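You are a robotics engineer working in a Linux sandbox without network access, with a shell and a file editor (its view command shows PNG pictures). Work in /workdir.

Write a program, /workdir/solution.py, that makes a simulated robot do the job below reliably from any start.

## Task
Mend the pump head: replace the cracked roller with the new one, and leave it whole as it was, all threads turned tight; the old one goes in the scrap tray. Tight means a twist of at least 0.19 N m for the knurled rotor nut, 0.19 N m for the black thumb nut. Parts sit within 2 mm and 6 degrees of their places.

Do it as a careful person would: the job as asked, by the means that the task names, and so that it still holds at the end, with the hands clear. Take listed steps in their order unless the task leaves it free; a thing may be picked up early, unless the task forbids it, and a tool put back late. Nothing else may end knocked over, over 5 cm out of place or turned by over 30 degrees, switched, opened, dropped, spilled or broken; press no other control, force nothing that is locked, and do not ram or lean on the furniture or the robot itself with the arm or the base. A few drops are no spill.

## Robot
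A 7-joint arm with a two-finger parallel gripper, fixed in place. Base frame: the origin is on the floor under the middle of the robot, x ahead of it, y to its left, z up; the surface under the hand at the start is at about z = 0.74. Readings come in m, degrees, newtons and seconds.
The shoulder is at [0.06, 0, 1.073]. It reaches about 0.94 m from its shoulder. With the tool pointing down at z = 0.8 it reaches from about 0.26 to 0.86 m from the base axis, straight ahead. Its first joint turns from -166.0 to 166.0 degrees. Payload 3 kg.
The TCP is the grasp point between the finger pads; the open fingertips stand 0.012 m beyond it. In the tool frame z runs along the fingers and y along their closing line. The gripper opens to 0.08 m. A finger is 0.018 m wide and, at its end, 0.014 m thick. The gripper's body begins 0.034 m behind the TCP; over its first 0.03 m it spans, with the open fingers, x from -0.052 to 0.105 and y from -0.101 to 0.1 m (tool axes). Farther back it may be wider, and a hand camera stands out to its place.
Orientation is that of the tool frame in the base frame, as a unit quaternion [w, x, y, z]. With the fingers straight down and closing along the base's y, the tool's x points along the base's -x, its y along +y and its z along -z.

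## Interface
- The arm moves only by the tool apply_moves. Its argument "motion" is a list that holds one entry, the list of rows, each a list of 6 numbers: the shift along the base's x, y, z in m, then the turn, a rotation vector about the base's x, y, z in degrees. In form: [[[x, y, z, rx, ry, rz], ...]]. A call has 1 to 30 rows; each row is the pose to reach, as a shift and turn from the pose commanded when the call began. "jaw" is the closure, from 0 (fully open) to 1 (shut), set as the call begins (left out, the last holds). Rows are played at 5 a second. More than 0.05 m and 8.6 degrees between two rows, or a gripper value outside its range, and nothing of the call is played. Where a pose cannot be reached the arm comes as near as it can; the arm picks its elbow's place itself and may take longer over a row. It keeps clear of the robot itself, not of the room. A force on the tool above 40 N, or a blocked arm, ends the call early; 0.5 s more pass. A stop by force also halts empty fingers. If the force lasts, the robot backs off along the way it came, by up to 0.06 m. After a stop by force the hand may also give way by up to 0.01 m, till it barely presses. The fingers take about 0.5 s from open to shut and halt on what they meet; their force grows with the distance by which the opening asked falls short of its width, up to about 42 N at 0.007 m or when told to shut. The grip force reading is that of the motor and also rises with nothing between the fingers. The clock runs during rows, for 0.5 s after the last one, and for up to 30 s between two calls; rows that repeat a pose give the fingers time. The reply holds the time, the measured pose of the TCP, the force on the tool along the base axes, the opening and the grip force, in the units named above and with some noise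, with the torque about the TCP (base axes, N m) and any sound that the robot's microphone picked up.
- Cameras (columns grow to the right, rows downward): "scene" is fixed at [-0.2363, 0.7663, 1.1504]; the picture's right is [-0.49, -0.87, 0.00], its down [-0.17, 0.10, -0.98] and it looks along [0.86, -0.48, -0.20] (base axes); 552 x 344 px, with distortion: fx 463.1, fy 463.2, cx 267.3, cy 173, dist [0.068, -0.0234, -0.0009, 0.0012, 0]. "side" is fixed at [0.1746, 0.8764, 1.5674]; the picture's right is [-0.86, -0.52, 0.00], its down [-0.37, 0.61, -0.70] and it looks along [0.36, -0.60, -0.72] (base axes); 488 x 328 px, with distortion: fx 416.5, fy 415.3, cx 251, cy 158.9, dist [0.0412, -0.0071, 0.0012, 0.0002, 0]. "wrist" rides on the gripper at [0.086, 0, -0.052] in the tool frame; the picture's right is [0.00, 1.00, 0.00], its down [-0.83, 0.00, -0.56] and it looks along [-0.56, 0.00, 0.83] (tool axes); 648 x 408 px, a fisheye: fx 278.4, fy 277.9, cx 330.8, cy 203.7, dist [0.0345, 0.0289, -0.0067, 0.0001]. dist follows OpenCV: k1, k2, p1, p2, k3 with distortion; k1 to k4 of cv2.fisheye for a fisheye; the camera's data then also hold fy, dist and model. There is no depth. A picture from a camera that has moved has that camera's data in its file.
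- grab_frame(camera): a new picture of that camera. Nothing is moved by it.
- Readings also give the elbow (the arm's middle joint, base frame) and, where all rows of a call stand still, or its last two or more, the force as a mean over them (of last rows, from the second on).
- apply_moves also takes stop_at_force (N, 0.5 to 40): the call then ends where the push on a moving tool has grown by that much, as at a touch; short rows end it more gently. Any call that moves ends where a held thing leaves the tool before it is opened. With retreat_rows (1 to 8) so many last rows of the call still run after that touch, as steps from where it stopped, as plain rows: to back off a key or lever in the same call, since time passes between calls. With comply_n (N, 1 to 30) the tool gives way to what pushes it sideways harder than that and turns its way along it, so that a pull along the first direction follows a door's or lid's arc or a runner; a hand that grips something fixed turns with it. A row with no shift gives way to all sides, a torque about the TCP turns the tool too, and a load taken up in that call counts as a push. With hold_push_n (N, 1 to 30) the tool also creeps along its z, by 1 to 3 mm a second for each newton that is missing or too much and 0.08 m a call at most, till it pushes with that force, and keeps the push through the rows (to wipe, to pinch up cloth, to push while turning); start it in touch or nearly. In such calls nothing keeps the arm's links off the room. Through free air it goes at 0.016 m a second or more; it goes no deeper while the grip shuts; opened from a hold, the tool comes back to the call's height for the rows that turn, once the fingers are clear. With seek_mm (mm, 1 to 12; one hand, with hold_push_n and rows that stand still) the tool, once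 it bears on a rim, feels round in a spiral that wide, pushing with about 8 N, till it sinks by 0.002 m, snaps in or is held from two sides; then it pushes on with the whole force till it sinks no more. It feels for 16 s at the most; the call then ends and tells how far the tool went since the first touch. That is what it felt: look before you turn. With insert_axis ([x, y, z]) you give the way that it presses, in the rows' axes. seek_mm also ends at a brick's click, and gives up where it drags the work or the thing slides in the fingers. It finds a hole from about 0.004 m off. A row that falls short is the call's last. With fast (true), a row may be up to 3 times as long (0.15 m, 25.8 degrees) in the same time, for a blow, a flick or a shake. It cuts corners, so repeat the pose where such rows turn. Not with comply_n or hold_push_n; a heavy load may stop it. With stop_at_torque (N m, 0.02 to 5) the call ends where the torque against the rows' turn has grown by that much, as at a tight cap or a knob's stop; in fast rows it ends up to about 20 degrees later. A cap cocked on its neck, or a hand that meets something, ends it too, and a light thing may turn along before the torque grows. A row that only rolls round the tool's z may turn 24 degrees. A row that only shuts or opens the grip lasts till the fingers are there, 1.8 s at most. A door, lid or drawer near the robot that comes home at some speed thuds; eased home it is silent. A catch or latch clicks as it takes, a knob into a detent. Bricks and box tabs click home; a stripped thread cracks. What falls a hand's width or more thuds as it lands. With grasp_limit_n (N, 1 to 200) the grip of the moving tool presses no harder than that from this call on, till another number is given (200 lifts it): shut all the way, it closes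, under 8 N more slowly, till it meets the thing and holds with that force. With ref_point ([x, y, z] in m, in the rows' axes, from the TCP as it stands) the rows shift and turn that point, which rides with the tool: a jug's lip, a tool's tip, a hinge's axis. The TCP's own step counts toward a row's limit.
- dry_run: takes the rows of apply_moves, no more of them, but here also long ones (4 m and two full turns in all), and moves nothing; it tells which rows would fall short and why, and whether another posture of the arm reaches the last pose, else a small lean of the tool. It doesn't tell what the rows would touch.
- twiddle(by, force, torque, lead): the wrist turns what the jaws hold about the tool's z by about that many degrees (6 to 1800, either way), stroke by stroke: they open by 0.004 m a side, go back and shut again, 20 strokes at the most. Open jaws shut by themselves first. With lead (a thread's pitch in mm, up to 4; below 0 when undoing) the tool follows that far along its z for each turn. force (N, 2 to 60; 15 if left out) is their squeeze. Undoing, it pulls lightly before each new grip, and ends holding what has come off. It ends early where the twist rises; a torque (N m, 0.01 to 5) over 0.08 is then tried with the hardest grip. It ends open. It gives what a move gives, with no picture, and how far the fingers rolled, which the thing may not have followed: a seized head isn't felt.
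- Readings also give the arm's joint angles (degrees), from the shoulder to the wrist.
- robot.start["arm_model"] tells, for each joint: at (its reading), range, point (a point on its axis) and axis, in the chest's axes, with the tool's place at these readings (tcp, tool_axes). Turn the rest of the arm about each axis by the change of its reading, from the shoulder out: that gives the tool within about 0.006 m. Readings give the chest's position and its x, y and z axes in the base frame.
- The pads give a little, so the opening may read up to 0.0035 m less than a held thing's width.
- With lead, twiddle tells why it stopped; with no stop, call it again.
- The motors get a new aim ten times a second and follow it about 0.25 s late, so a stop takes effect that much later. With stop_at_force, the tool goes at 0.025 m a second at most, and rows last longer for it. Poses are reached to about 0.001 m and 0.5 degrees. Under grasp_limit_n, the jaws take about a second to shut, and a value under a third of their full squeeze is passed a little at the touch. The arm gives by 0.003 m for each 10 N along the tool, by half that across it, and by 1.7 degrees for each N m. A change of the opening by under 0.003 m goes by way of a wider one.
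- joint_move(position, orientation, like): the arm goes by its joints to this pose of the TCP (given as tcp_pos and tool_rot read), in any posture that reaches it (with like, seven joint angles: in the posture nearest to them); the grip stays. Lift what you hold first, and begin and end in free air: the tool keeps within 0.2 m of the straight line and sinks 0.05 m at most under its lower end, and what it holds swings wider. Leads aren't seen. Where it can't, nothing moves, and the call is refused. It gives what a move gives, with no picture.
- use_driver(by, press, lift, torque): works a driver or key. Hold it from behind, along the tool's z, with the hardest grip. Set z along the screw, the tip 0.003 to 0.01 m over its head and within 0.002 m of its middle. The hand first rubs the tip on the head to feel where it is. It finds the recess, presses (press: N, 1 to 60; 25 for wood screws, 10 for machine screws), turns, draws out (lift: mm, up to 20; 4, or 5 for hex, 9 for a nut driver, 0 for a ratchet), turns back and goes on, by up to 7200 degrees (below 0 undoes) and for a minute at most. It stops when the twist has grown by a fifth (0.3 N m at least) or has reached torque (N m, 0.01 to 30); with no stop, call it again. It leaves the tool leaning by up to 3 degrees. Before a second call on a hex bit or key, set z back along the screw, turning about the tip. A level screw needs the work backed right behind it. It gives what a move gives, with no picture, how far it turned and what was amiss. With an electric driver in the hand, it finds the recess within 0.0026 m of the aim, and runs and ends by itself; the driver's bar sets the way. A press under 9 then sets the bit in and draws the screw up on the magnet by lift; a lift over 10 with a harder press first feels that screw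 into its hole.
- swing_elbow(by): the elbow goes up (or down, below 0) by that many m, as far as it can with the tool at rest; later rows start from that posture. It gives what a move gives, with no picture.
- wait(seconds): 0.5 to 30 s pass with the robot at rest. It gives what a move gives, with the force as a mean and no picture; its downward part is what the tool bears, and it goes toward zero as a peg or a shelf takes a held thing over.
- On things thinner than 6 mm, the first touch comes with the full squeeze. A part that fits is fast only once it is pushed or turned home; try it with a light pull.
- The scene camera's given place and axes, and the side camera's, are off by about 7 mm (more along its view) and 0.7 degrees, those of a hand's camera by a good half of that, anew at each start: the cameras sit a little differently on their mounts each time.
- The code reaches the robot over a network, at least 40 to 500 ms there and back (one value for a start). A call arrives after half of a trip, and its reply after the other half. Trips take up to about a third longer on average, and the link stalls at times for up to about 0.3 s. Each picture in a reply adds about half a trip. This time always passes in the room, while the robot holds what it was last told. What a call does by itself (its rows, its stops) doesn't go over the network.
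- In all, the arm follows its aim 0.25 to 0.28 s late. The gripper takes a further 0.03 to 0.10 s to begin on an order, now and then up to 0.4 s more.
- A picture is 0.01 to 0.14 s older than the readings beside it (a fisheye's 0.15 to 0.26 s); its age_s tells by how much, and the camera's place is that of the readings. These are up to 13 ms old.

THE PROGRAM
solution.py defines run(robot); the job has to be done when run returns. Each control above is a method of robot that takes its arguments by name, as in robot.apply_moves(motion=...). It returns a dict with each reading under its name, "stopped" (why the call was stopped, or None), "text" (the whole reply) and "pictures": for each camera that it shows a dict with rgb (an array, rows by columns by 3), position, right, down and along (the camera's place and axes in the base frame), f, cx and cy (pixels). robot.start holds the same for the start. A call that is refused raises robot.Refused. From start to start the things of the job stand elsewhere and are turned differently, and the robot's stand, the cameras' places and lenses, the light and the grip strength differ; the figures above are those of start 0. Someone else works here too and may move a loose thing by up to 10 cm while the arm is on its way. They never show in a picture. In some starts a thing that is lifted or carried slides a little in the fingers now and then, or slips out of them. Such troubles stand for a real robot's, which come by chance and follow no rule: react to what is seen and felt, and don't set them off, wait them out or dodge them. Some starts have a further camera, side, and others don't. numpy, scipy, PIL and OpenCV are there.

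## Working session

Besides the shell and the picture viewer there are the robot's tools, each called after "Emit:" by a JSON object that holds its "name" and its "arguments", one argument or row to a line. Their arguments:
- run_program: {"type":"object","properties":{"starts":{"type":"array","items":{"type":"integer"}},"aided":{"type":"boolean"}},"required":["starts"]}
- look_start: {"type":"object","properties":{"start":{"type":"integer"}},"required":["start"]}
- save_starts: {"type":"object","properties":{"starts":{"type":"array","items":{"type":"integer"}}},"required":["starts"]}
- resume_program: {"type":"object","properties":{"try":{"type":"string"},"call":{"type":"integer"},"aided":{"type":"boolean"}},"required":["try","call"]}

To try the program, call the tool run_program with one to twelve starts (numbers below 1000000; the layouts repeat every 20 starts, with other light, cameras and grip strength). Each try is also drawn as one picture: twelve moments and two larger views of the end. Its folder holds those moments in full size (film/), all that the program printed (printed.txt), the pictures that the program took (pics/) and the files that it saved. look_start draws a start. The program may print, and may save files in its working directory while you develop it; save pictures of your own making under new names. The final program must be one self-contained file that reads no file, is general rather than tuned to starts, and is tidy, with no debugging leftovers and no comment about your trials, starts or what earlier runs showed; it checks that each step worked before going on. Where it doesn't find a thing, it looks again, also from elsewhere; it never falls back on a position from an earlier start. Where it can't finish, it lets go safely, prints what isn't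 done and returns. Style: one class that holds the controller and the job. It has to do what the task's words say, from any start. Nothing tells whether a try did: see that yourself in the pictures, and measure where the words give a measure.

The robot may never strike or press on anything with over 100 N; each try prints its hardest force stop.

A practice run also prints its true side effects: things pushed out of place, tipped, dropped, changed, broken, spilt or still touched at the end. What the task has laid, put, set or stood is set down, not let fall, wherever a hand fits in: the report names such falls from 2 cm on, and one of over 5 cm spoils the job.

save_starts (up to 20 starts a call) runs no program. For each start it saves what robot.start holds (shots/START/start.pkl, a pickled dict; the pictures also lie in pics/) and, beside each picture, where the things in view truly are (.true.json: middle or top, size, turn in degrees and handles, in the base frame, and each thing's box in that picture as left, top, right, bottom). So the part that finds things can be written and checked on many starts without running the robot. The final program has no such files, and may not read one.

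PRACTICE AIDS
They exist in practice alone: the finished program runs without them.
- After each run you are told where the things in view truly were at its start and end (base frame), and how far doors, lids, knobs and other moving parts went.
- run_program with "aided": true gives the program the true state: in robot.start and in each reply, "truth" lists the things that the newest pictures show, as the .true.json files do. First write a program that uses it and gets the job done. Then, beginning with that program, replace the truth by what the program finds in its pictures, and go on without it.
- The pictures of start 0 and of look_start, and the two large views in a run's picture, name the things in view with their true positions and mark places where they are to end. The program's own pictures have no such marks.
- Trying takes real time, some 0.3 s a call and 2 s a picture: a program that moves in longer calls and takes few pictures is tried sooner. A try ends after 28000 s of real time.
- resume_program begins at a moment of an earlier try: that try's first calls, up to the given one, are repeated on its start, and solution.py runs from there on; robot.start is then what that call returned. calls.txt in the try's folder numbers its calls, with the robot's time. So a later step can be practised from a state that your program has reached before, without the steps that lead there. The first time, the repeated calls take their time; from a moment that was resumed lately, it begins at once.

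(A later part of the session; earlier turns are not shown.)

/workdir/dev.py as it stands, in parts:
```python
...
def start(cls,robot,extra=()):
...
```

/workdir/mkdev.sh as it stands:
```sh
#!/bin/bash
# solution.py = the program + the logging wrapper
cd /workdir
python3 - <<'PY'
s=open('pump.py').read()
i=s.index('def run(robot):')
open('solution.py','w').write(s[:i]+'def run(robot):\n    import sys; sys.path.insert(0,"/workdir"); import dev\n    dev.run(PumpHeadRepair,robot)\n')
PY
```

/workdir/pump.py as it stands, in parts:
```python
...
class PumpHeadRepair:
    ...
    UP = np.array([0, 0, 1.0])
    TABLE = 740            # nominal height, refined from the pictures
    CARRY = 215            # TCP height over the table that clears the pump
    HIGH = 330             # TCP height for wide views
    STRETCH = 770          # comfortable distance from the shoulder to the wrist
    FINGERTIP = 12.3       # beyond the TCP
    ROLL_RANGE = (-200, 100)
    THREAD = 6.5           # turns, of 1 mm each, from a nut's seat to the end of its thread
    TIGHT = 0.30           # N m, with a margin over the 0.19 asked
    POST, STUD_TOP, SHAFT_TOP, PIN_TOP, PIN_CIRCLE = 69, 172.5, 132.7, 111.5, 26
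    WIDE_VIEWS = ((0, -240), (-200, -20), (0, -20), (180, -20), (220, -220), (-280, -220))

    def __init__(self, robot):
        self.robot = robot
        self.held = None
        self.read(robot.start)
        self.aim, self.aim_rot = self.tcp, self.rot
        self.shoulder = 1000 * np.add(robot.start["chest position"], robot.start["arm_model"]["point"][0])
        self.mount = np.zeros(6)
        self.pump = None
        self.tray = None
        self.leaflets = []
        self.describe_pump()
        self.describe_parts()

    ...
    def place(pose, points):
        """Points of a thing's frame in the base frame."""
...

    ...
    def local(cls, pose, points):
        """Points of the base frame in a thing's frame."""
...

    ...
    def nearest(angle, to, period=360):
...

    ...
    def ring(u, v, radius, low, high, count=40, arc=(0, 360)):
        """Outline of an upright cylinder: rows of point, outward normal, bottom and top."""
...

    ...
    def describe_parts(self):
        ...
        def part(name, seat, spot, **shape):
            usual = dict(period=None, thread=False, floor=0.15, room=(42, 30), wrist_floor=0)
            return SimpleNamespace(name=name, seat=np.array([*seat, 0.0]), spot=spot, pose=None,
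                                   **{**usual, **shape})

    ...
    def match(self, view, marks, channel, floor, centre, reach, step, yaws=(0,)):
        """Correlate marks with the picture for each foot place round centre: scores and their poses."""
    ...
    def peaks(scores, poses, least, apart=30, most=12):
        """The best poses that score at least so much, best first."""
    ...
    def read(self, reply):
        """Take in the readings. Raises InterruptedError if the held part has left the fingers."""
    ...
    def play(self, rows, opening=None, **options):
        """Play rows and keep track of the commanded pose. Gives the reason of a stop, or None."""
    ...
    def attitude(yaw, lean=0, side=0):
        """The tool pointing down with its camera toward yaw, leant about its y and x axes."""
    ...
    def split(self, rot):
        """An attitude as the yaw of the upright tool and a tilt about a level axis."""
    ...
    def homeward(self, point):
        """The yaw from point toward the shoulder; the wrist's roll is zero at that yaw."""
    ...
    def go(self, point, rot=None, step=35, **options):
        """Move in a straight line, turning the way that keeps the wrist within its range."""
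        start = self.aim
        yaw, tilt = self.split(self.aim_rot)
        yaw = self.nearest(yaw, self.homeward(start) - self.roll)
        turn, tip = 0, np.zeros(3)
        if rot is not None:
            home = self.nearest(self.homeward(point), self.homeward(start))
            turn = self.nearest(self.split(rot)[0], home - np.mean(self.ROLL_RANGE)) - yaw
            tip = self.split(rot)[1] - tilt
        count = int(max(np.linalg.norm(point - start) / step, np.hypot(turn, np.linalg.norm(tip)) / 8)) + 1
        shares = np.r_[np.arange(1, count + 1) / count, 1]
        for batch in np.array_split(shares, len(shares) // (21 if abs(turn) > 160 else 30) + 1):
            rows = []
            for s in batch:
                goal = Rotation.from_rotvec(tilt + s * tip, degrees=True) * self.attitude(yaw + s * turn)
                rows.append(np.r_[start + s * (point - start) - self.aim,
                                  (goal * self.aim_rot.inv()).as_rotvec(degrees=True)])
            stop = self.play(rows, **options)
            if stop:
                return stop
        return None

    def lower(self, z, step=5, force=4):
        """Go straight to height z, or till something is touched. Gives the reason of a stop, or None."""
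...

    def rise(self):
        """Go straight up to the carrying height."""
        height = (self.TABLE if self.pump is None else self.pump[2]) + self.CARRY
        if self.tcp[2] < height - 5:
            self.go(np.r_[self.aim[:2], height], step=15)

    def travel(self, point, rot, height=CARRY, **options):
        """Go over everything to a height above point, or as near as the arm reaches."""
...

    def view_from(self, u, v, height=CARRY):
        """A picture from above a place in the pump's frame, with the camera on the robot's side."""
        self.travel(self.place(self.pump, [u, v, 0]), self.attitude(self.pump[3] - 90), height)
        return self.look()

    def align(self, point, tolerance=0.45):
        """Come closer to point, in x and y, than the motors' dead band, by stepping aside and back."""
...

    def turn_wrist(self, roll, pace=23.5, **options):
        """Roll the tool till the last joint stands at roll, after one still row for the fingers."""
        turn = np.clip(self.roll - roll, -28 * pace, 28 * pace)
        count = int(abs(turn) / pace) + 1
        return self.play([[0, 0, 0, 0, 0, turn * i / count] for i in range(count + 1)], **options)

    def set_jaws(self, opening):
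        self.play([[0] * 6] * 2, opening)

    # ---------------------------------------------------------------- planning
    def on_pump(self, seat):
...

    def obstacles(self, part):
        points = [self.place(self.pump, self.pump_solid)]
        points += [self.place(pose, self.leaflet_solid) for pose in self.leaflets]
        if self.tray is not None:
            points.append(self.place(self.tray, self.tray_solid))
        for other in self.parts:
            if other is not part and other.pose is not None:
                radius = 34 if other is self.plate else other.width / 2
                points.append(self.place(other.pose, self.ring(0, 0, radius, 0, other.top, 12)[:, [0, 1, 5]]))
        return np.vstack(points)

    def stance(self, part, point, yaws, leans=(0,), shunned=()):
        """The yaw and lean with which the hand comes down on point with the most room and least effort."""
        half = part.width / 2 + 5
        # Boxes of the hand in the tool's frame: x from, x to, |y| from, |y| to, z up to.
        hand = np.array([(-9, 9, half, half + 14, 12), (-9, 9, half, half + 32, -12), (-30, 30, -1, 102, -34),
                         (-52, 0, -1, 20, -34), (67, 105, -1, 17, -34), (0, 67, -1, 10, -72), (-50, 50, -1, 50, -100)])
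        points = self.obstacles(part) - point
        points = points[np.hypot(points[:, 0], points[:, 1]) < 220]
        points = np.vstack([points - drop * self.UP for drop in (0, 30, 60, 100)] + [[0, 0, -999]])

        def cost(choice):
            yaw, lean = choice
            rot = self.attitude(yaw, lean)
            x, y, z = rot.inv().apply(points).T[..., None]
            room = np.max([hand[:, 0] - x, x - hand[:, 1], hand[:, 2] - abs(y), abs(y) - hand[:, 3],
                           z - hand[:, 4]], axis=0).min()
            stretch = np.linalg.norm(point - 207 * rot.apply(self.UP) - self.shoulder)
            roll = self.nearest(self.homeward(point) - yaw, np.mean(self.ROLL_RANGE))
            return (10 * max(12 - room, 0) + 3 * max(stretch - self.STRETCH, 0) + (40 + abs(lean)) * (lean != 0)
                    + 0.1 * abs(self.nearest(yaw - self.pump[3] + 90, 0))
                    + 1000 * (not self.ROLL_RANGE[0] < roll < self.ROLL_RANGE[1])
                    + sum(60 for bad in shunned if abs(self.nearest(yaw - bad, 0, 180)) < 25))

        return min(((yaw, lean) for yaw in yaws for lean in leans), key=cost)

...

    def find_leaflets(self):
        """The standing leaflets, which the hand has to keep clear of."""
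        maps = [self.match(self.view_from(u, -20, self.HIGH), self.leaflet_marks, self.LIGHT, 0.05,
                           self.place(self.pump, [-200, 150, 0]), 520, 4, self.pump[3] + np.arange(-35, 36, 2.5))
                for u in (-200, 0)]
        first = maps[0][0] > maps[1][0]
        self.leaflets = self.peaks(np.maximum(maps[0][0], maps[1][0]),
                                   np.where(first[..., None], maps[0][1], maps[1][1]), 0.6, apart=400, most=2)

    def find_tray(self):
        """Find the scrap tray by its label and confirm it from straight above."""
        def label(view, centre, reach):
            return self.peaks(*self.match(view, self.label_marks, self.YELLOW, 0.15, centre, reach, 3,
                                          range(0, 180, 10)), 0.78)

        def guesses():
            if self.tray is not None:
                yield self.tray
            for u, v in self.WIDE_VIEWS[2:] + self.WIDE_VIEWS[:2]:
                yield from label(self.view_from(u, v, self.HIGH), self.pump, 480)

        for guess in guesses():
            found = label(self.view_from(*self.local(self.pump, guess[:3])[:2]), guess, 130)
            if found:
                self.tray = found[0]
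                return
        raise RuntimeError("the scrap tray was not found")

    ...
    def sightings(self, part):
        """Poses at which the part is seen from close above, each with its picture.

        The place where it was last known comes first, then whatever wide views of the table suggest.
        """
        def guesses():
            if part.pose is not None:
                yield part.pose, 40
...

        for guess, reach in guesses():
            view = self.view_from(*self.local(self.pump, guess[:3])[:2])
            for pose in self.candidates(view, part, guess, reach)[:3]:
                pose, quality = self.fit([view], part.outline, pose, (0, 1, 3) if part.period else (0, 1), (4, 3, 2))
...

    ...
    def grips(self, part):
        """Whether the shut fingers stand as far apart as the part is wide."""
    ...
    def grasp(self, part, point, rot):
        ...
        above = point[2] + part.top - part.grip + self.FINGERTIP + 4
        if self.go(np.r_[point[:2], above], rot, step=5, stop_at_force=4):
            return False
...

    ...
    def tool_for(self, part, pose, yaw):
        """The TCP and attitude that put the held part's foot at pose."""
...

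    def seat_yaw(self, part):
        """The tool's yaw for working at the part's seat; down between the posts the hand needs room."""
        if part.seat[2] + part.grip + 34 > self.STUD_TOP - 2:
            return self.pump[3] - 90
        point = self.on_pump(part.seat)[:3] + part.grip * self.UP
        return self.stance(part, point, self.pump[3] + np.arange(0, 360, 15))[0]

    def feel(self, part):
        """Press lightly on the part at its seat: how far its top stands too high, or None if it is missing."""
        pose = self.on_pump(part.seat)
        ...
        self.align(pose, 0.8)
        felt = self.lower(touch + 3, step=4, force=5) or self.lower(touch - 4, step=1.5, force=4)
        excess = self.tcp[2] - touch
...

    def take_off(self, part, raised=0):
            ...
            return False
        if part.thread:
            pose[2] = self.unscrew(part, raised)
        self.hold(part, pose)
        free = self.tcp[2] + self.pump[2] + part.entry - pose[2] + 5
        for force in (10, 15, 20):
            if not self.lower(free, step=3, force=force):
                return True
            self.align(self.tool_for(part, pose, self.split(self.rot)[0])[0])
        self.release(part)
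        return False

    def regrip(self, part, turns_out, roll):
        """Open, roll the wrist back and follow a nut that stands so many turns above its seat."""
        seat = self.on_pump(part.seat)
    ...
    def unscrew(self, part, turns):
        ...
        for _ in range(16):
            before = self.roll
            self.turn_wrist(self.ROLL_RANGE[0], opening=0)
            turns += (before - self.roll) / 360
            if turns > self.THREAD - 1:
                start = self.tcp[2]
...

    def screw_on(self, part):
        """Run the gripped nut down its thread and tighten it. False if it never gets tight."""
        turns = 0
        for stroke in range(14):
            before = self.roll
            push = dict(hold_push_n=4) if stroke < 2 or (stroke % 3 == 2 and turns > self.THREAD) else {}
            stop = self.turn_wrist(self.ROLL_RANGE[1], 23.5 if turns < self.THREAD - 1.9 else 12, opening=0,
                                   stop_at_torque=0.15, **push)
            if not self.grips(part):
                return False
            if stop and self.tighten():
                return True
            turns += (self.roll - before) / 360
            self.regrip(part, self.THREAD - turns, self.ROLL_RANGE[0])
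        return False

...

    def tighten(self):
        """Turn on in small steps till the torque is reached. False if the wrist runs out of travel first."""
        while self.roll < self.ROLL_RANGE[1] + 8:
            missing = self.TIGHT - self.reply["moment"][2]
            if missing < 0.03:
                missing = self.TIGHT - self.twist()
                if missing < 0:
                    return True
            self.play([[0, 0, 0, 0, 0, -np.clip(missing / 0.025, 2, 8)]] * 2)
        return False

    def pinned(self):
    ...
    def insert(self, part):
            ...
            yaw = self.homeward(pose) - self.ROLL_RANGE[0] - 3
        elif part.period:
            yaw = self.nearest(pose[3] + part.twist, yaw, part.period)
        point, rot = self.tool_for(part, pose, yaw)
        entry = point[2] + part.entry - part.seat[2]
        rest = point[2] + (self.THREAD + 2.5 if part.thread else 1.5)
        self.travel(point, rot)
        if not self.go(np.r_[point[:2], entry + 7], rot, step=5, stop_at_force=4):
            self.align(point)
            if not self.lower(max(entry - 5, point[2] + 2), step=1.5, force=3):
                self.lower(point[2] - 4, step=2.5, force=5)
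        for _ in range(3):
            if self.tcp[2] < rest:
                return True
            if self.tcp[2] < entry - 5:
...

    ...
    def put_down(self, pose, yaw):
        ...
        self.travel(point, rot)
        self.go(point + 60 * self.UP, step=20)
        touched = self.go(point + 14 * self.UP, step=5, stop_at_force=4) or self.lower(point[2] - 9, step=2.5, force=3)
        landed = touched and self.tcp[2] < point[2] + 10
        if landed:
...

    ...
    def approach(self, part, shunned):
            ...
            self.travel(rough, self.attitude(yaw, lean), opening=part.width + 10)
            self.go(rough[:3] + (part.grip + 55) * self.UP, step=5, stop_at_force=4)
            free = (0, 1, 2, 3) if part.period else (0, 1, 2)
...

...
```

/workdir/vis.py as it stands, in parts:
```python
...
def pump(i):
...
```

View /workdir/tmp/m.png

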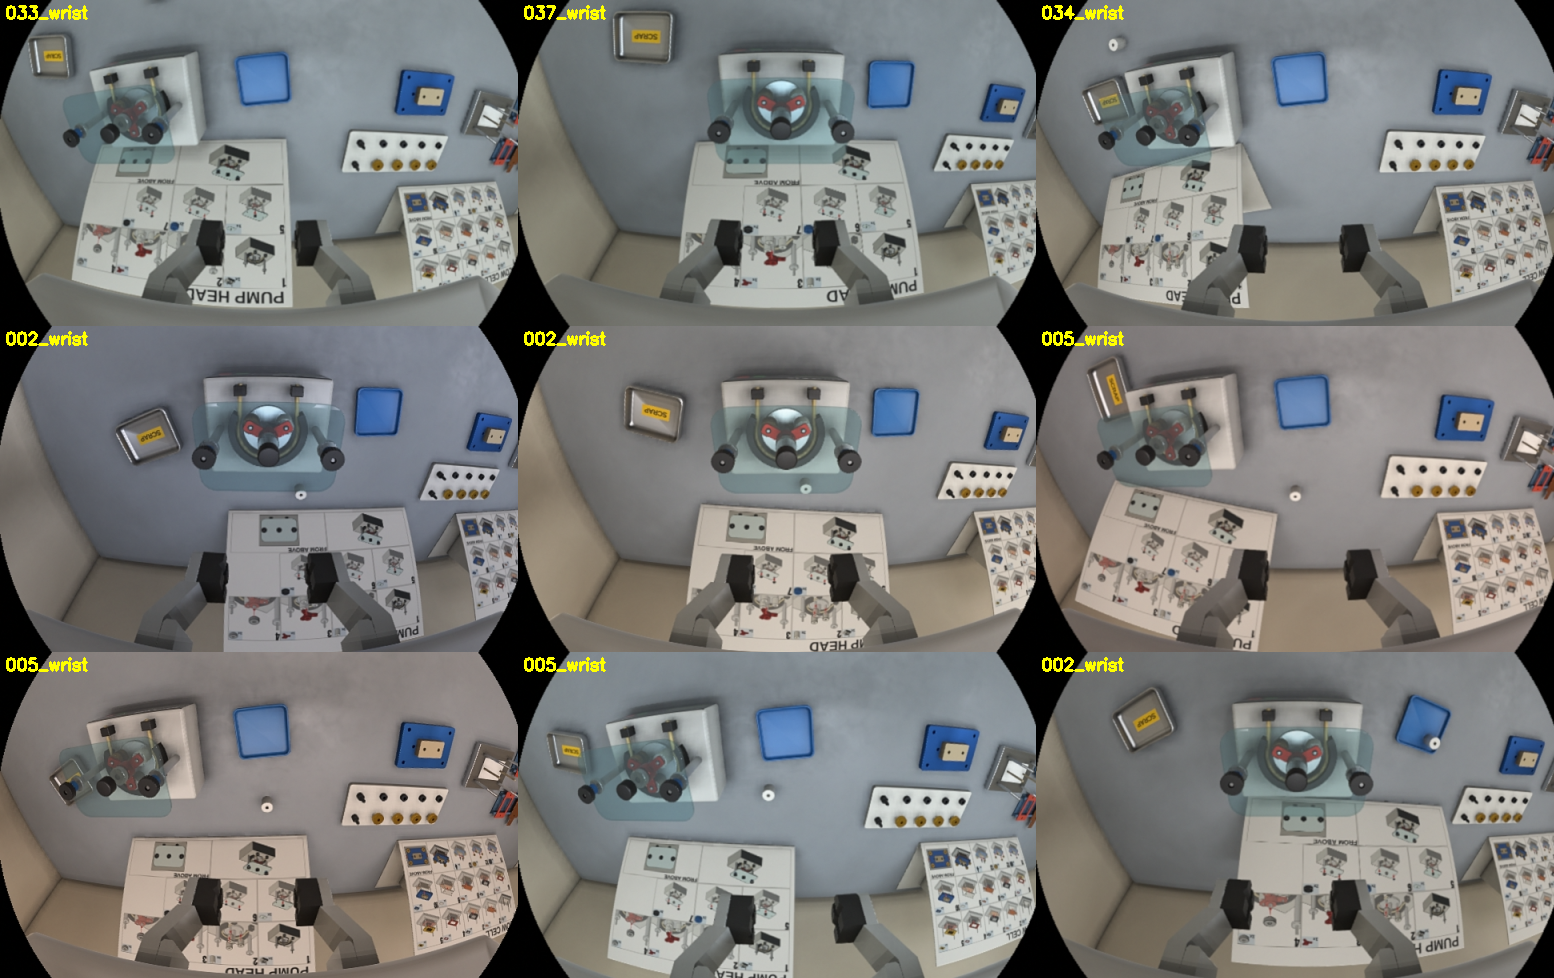

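```bash
cd /workdir; grep -n -B14 -A12 -i 'above 40\|force on the tool' runs/012_start7/log.txt | cut -c1-220 | head -70; grep -E 'stance (rotor plate|cracked|new)' runs/012_start7/log.txt runs/012_start3/log.txt | cut -c1-120; grep -E '^ *[0-9]+ +[0-9.]+ +pump ' runs/012_start7/log.txt | awk '{print $1,$4,$5,$6,$7}' | tr '\n' ';'
```

```text
107-  77  152.2     . apply 13 {'jaw': 0.57} [-69.3  -0.4 178.2] j7=79 F=[0.2 0.7 1.1] Mz=-0.01 w=35.1  
108-  78  153.5     . apply 2  [-69.5  -0.2 178. ] j7=78 F=[-0.3 -0.7 -0.7] Mz=0.01 w=35.1  
109-  79  157.2     . apply 13 {'jaw': 1.0} [-69.6  -0.1 179.1] j7=-178 F=[-0.6 -3.2  0.6] Mz=0.0 w=25.3  
110-  80  159.1     . apply 5 {'stop_at_force': 6} [-69.4  -0.7 185.5] j7=-178 F=[-0.3  0.   0.4] Mz=-0.04 w=25.3  
111-  80  159.1    < unscrew thumb nut = 912.42 cpu 0.1
112-  81  160.6    . apply 3 {'stop_at_force': 10} [-69.4  -0.9 189.7] j7=-178 F=[ 0.2 -0.4  0.1] Mz=0.0 w=25.3  
113-  81  160.6   < take_off thumb nut = True cpu 0.2
114-  81  160.6   > park [346.2 298.8 739.5 314.8]
115-  81  160.6    > put_down [346.2 298.8 739.5 224.8] 224.83
116-  82  162.1     . apply 3  [-70.5   1.  214.9] j7=-179 F=[ 1.1 -0.2  0. ] Mz=-0.04 w=25.3  
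117-  83  165.8     . apply 14  [ -51.4 -130.5  215.4] j7=-85 F=[-0.6 -0.1  0.7] Mz=0.0 w=25.3  
118-  84  169.2     . apply 13  [ -34.9 -243.9  215.2] j7=-17 F=[ 0.6 -0.8 -0.3] Mz=0.02 w=25.3  
119-  85  171.9     . apply 9  [ -35.9 -246.3   73.8] j7=29 F=[-0.1 -0.3 -0.6] Mz=0.0 w=25.3  
120-  86  175.1     . apply 11 {'stop_at_force': 4} [ -34.4 -243.9   25.8] j7=40 F=[ 0.4 -0.4 -0.5] Mz=-0.02 w=25.3  
121:  87  177.4     . apply 11 {'stop_at_force': 3} [ -33.8 -243.2   12.9] j7=42 F=[ 1.  -0.9  0.7] Mz=0.02 w=25.3 r 8: the force on the tool passed its limit at 40 N (the readings are from after the stop); the commanded
122-  88  179.1     . apply 2 {'jaw': 0.55} [ -34.  -243.1   13. ] j7=42 F=[ 0.2 -0.   0.4] Mz=0.01 w=36.2  
123-  89  182.9     . apply 15  [ -33.3 -241.7  215.1] j7=-18 F=[ 0.6 -0.5  0.1] Mz=-0.03 w=36.2  
124-  89  182.9    < put_down = True cpu 0.0
125-  89  182.9   < park = None cpu 0.0
126-  89  182.9  < remove thumb nut = None cpu 0.3
127-  89  182.9  > remove thumb nut
128-  89  182.9   > free_spot thumb nut
129-  90  184.4    . apply 3  [  18.1 -225.   216.8] j7=-20 F=[-0.7  0.   0.9] Mz=-0.02 w=36.2  
130-  91  185.9    . wait  {'seconds': 0.6} [  18.2 -224.9  216.7] j7=-20 F=[ 0.3 -0.2 -0.1] Mz=0.0 w=36.2  
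131-  92  185.9    . picture 17
132-  92  185.9   < free_spot thumb nut = [396.3 248.4 739.5 314.8] cpu 0.1
133-  92  185.9   > take_off thumb nut 0
runs/012_start7/log.txt: 249  550.2    < stance rotor plate = (629.54, 0) cpu 0.0
runs/012_start7/log.txt: 273  598.7    < stance cracked roller = (314.54, 0) cpu 0.0
runs/012_start7/log.txt: 282  622.2    < stance cracked roller = (584.54, 0) cpu 0.0
runs/012_start7/log.txt: 291  643.0     < stance new roller = (584.54, 0) cpu 0.0
runs/012_start7/log.txt: 302  668.5    < stance new roller = (314.54, 0) cpu 0.0
runs/012_start7/log.txt: 319  708.2     < stance rotor plate = (539.54, 0) cpu 0.0
runs/012_start7/log.txt: 319  708.2     < stance rotor plate = (614.38, 0) cpu 0.0
runs/012_start7/log.txt: 333  738.0    < stance rotor plate = (539.54, 0) cpu 0.0
runs/012_start3/log.txt: 235  536.7    < stance rotor plate = (540.01, 0) cpu 0.0
runs/012_start3/log.txt: 253  577.0    < stance cracked roller = (315.01, 0) cpu 0.0
runs/012_start3/log.txt: 262  600.9    < stance cracked roller = (585.01, 0) cpu 0.0
runs/012_start3/log.txt: 271  619.8     < stance new roller = (585.01, 0) cpu 0.0
runs/012_start3/log.txt: 282  645.1    < stance new roller = (315.01, 0) cpu 0.0
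runs/012_start3/log.txt: 297  679.1     < stance rotor plate = (540.01, 0) cpu 0.0
runs/012_start3/log.txt: 297  679.1     < stance rotor plate = (585.14, 0) cpu 0.0
runs/012_start3/log.txt: 309  706.0    < stance rotor plate = (540.01, 0) cpu 0.0
24 [544.3 445.6 739.5 314.8];48 [544.3 445.6 739.5 314.8];95 [544.3 445.6 739.5 314.8];138 [544.3 445.6 739.5 314.8];160 [544.6 445.2 739.5 314.5];179 [544.6 445.2 739.5 314.5];199 [544.6 445.2 739.5 314.5];249 [544.6 445.2 739.5 314.5];273 [544.6 445.2 739.5 314.5];302 [544.6 445.2 739.5 314.5];333 [544.6 445.2 739.5 314.5];367 [544.6 445.2 739.5 314.5];940 [544.6 445.2 739.5 314.5];968 [544.6 445.2 739.5 314.5];995 [544.6 445.2 739.5 314.5];1037 [544.6 445.2 739.5 314.5];1389 [546.6 443.4 739.5 313.2];
```

```bash
cd /workdir; cat > ed.py <<'EOF'
import re
class E:
    def __init__(s,f='/workdir/pump.py'): s.f=f; s.s=open(f).read()
    def rep(s,a,b,n=1):
        assert s.s.count(a)==n,(s.s.count(a),a); s.s=s.s.replace(a,b)
    def span(s,name):
        m=re.search(r'^(    @\w+\n)?    def '+name+r'\(',s.s,re.M); assert m,name
        e=re.compile(r'^(    @\w+\n    def |    def |    # ---|def )',re.M).search(s.s,m.end()); return m.start(),e.start()
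    def fn(s,name,text):
        a,b=s.span(name); s.s=s.s[:a]+(text.strip('\n')+'\n\n' if text.strip() else '')+s.s[b:]
    def after(s,name,text):
        a,b=s.span(name); s.s=s.s[:b]+text.strip('\n')+'\n\n'+s.s[b:]
    def save(s): compile(s.s,s.f,'exec'); open(s.f,'w').write(s.s)
EOF
python3 - <<'EOF'
from ed import E
e=E()
e.rep('''    TIGHT = 0.30 ''','''    TIGHT = 0.29 ''')
e.rep('''        self.aim, self.aim_rot = self.tcp, self.rot
        self.shoulder''','''        self.aim, self.aim_rot, self.tilt = self.tcp, self.rot, np.zeros(3)
        self.shoulder''')
e.rep('''        turn, tip = 0, np.zeros(3)
        if rot is not None:
            home = self.nearest(self.homeward(point), self.homeward(start))
            turn = self.nearest(self.split(rot)[0], home - np.mean(self.ROLL_RANGE)) - yaw
            tip = self.split(rot)[1] - tilt
''','''        turn = 0
        if rot is not None:
            home = self.nearest(self.homeward(point), self.homeward(start))
            goal_yaw, self.tilt = self.split(rot)
            turn = self.nearest(goal_yaw, home - np.mean(self.ROLL_RANGE)) - yaw
        tip = self.tilt - tilt
''')
e.fn('turn_wrist','''
    def turn_wrist(self, roll, pace=23.5, **options):
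        """Roll the tool toward that angle of the last joint, after a still row for the fingers. Gives the turns."""
        yaw, before = self.split(self.rot)[0], self.roll
        turn = np.clip(self.roll - roll, -28 * pace, 28 * pace)
        count = int(abs(turn) / pace) + 1
        self.play([[0, 0, 0, 0, 0, turn * i / count] for i in range(count + 1)], **options)
        return abs(self.nearest(yaw - self.split(self.rot)[0], self.roll - before)) / 360
''')
e.fn('obstacles','''
    def obstacles(self, part):
        """Points on everything that the hand has to keep clear of, thing by thing."""
        things = [self.place(self.pump, self.pump_solid)]
        things += [self.place(pose, self.leaflet_solid) for pose in self.leaflets]
        if self.tray is not None:
            things.append(self.place(self.tray, self.tray_solid))
        for other in self.parts:
            if other is not part and other.pose is not None:
                radius = 34 if other is self.plate else other.width / 2
                things.append(self.place(other.pose, self.ring(0, 0, radius, 0, other.top, 12)[:, [0, 1, 5]]))
        return things
''')
e.rep('''        points = self.obstacles(part) - point
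        points = points[np.hypot(points[:, 0], points[:, 1]) < 220]
        points = np.vstack([points - drop * self.UP for drop in (0, 30, 60, 100)] + [[0, 0, -999]])

        def cost(choice):
            yaw, lean = choice
            rot = self.attitude(yaw, lean)
            x, y, z = rot.inv().apply(points).T[..., None]
            room = np.max([hand[:, 0] - x, x - hand[:, 1], hand[:, 2] - abs(y), abs(y) - hand[:, 3],
                           z - hand[:, 4]], axis=0).min()
''','''        things = [thing[np.hypot(*(thing - point).T[:2]) < 220] - point for thing in self.obstacles(part)]
        things = [np.vstack([thing - drop * self.UP for drop in (0, 30, 60, 100)]) for thing in things if len(thing)]

        def room(points):
            x, y, z = points.T[..., None]
            return np.max([hand[:, 0] - x, x - hand[:, 1], hand[:, 2] - abs(y), abs(y) - hand[:, 3],
                           z - hand[:, 4]], axis=0).min()

        def cost(choice):
            yaw, lean = choice
            rot = self.attitude(yaw, lean)
            crowding = sum(max(12 - room(rot.inv().apply(thing)), 0) for thing in things)
''')
e.rep('''(10 * max(12 - room, 0) + 3''','''(10 * crowding + 3''')
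e.fn('find_leaflets','''
    def find_leaflets(self):
        """The leaflets that stand behind the pump, which the hand has to keep clear of."""
        maps = [self.match(self.view_from(u, 80, self.HIGH), self.leaflet_marks, self.LIGHT, 0.05,
                           self.place(self.pump, [-200, 150, 0]), 520, 4, self.pump[3] + np.arange(-35, 36, 2.5))
                for u in (0, -200)]
        poses = np.where((maps[0][0] > maps[1][0])[..., None], maps[0][1], maps[1][1])
        scores = np.maximum(maps[0][0], maps[1][0]) * (self.local(self.pump, poses[..., :3])[..., 1] > 80)
        self.leaflets = self.peaks(scores, poses, 0.6, apart=400, most=2)
''')
e.rep('''            view = self.view_from(*self.local(self.pump, guess[:3])[:2])
            for pose in self.candidates''','''            view = self.view_over(guess)
            for pose in self.candidates''')
e.rep('''label(self.view_from(*self.local(self.pump, guess[:3])[:2]), guess, 130)''','''label(self.view_over(guess), guess, 130)''')
e.after('view_from','''
    def view_over(self, pose):
        """A close picture of a place on the table, taken from well in front of the leaflets."""
        u, v, _ = self.local(self.pump, pose[:3])
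        return self.view_from(u, min(v, 120))
''')
e.rep('''usual = dict(period=None, thread=False,''','''usual = dict(period=None, thread=False, yaw=None,''')
e.fn('seat_yaw','''
    def seat_yaw(self, part):
        """The tool's yaw for working at the part's seat; down between the posts the hand needs room."""
        if part.yaw is None:
            point = self.on_pump(part.seat)[:3] + part.grip * self.UP
            yaws = (-90,) if part.seat[2] + part.grip + 36 > self.STUD_TOP else range(0, 360, 15)
            part.yaw = self.stance(part, point, self.pump[3] + np.array(yaws))[0] - self.pump[3]
        return self.pump[3] + part.yaw
''')
e.rep('''            before = self.roll
            self.turn_wrist(self.ROLL_RANGE[0], opening=0)
            turns += (before - self.roll) / 360
            if turns > self.THREAD - 1:''','''            turns += self.turn_wrist(self.ROLL_RANGE[0], opening=0)
            if turns > self.THREAD - 0.7:''')
e.fn('screw_on','''
    def screw_on(self, part):
        """Run the gripped nut down its thread and tighten it. False if it never gets tight."""
        turns = 0
        for stroke in range(14):
            push = dict(hold_push_n=4) if stroke < 2 or (stroke % 3 == 2 and turns > self.THREAD) else {}
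            turns += self.turn_wrist(self.ROLL_RANGE[1], 23.5 if turns < self.THREAD - 1.6 else 12, opening=0,
                                     stop_at_torque=0.15, **push)
            if not self.grips(part):
                return False
            if self.reply["stopped"] and self.tighten():
                return True
            self.regrip(part, self.THREAD - turns, self.ROLL_RANGE[0])
        return False
''')
e.fn('twist','')
e.fn('tighten','''
    def tighten(self):
        """Turn on in small steps till the two highest torques read reach the aim. False if they never do."""
        torques = [0, 0]
        while np.mean(sorted(torques)[-2:]) < self.TIGHT:
            if self.roll > self.ROLL_RANGE[1] or len(torques) > 24:
                return False
            self.play([[0, 0, 0, 0, 0, -4]])
            torques.append(self.reply["moment"][2])
        return True
''')
e.rep('''        if part.thread:
            yaw = self.homeward(pose) - self.ROLL_RANGE[0] - 3
        elif part.period:
            yaw = self.nearest(pose[3] + part.twist, yaw, part.period)
        point, rot = self.tool_for(part, pose, yaw)
        entry = point[2] + part.entry - part.seat[2]
        rest = point[2] + (self.THREAD + 2.5 if part.thread else 1.5)
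        self.travel(point, rot)
        if not self.go(np.r_[point[:2], entry + 7], rot, step=5, stop_at_force=4):
            self.align(point)
            if not self.lower(max(entry - 5, point[2] + 2), step=1.5, force=3):
                self.lower(point[2] - 4, step=2.5, force=5)
''','''        if part.period:
            yaw = self.nearest(pose[3] + part.twist, yaw, part.period)
        self.travel(*self.tool_for(part, pose, yaw))
        if part.thread:
            self.turn_wrist(self.ROLL_RANGE[0])
            yaw = self.split(self.aim_rot)[0]
        point, _ = self.tool_for(part, pose, yaw)
        entry = point[2] + part.entry - part.seat[2]
        rest = point[2] + (self.THREAD + 2.5 if part.thread else 1.5)
        if not self.go(np.r_[point[:2], entry + 7], step=4, stop_at_force=4):
            self.align(point)
            self.lower(point[2] - 4, step=1.5, force=4)
''')
e.rep('''        touched = self.go(point + 14 * self.UP, step=5, stop_at_force=4) or self.lower(point[2] - 9, step=2.5, force=3)
''','''        touched = self.go(point + 9 * self.UP, step=4, stop_at_force=4) or self.lower(point[2] - 9, step=1.5, force=3)
''')
e.rep('''self.go(point + 60 * self.UP, step=20)''','''self.go(point + 50 * self.UP, step=20)''')
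e.rep('''self.go(np.r_[point[:2], above], rot, step=5, stop_at_force=4)''','''self.go(np.r_[point[:2], above], rot, step=4, stop_at_force=4)''')
e.rep('''felt = self.lower(touch + 3, step=4, force=5) or self.lower(touch - 4, step=1.5, force=4)''','''felt = self.lower(touch + 3, step=3, force=5) or self.lower(touch - 4, step=1.2, force=4)''')
e.rep('''self.go(rough[:3] + (part.grip + 55) * self.UP, step=5, stop_at_force=4)''','''self.go(rough[:3] + (part.grip + 55) * self.UP, step=4.5, stop_at_force=4)''')
e.rep('''            if part.period:
                yaws = rough[3]''','''            if part.period:
                rough[3] = self.nearest(rough[3], part.pose[3], part.period)
                yaws = rough[3]''')
e.rep('''            self.height''' if False else '''    def rise(self):
        """Go straight up to the carrying height."""
        height = (self.TABLE if self.pump is None else self.pump[2]) + self.CARRY
        if self.tcp[2] < height - 5:
            self.go(np.r_[self.aim[:2], height], step=15)
''','''    def rise(self):
        """Go straight up to the carrying height."""
        height = (self.TABLE if self.pump is None else self.pump[2]) + self.CARRY
        if self.tcp[2] < height - 5:
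            self.go(np.r_[self.aim[:2], height], step=15 if self.held else 25)
''')
e.save()
EOF
./mkdev.sh
```

```text
(no output)
```

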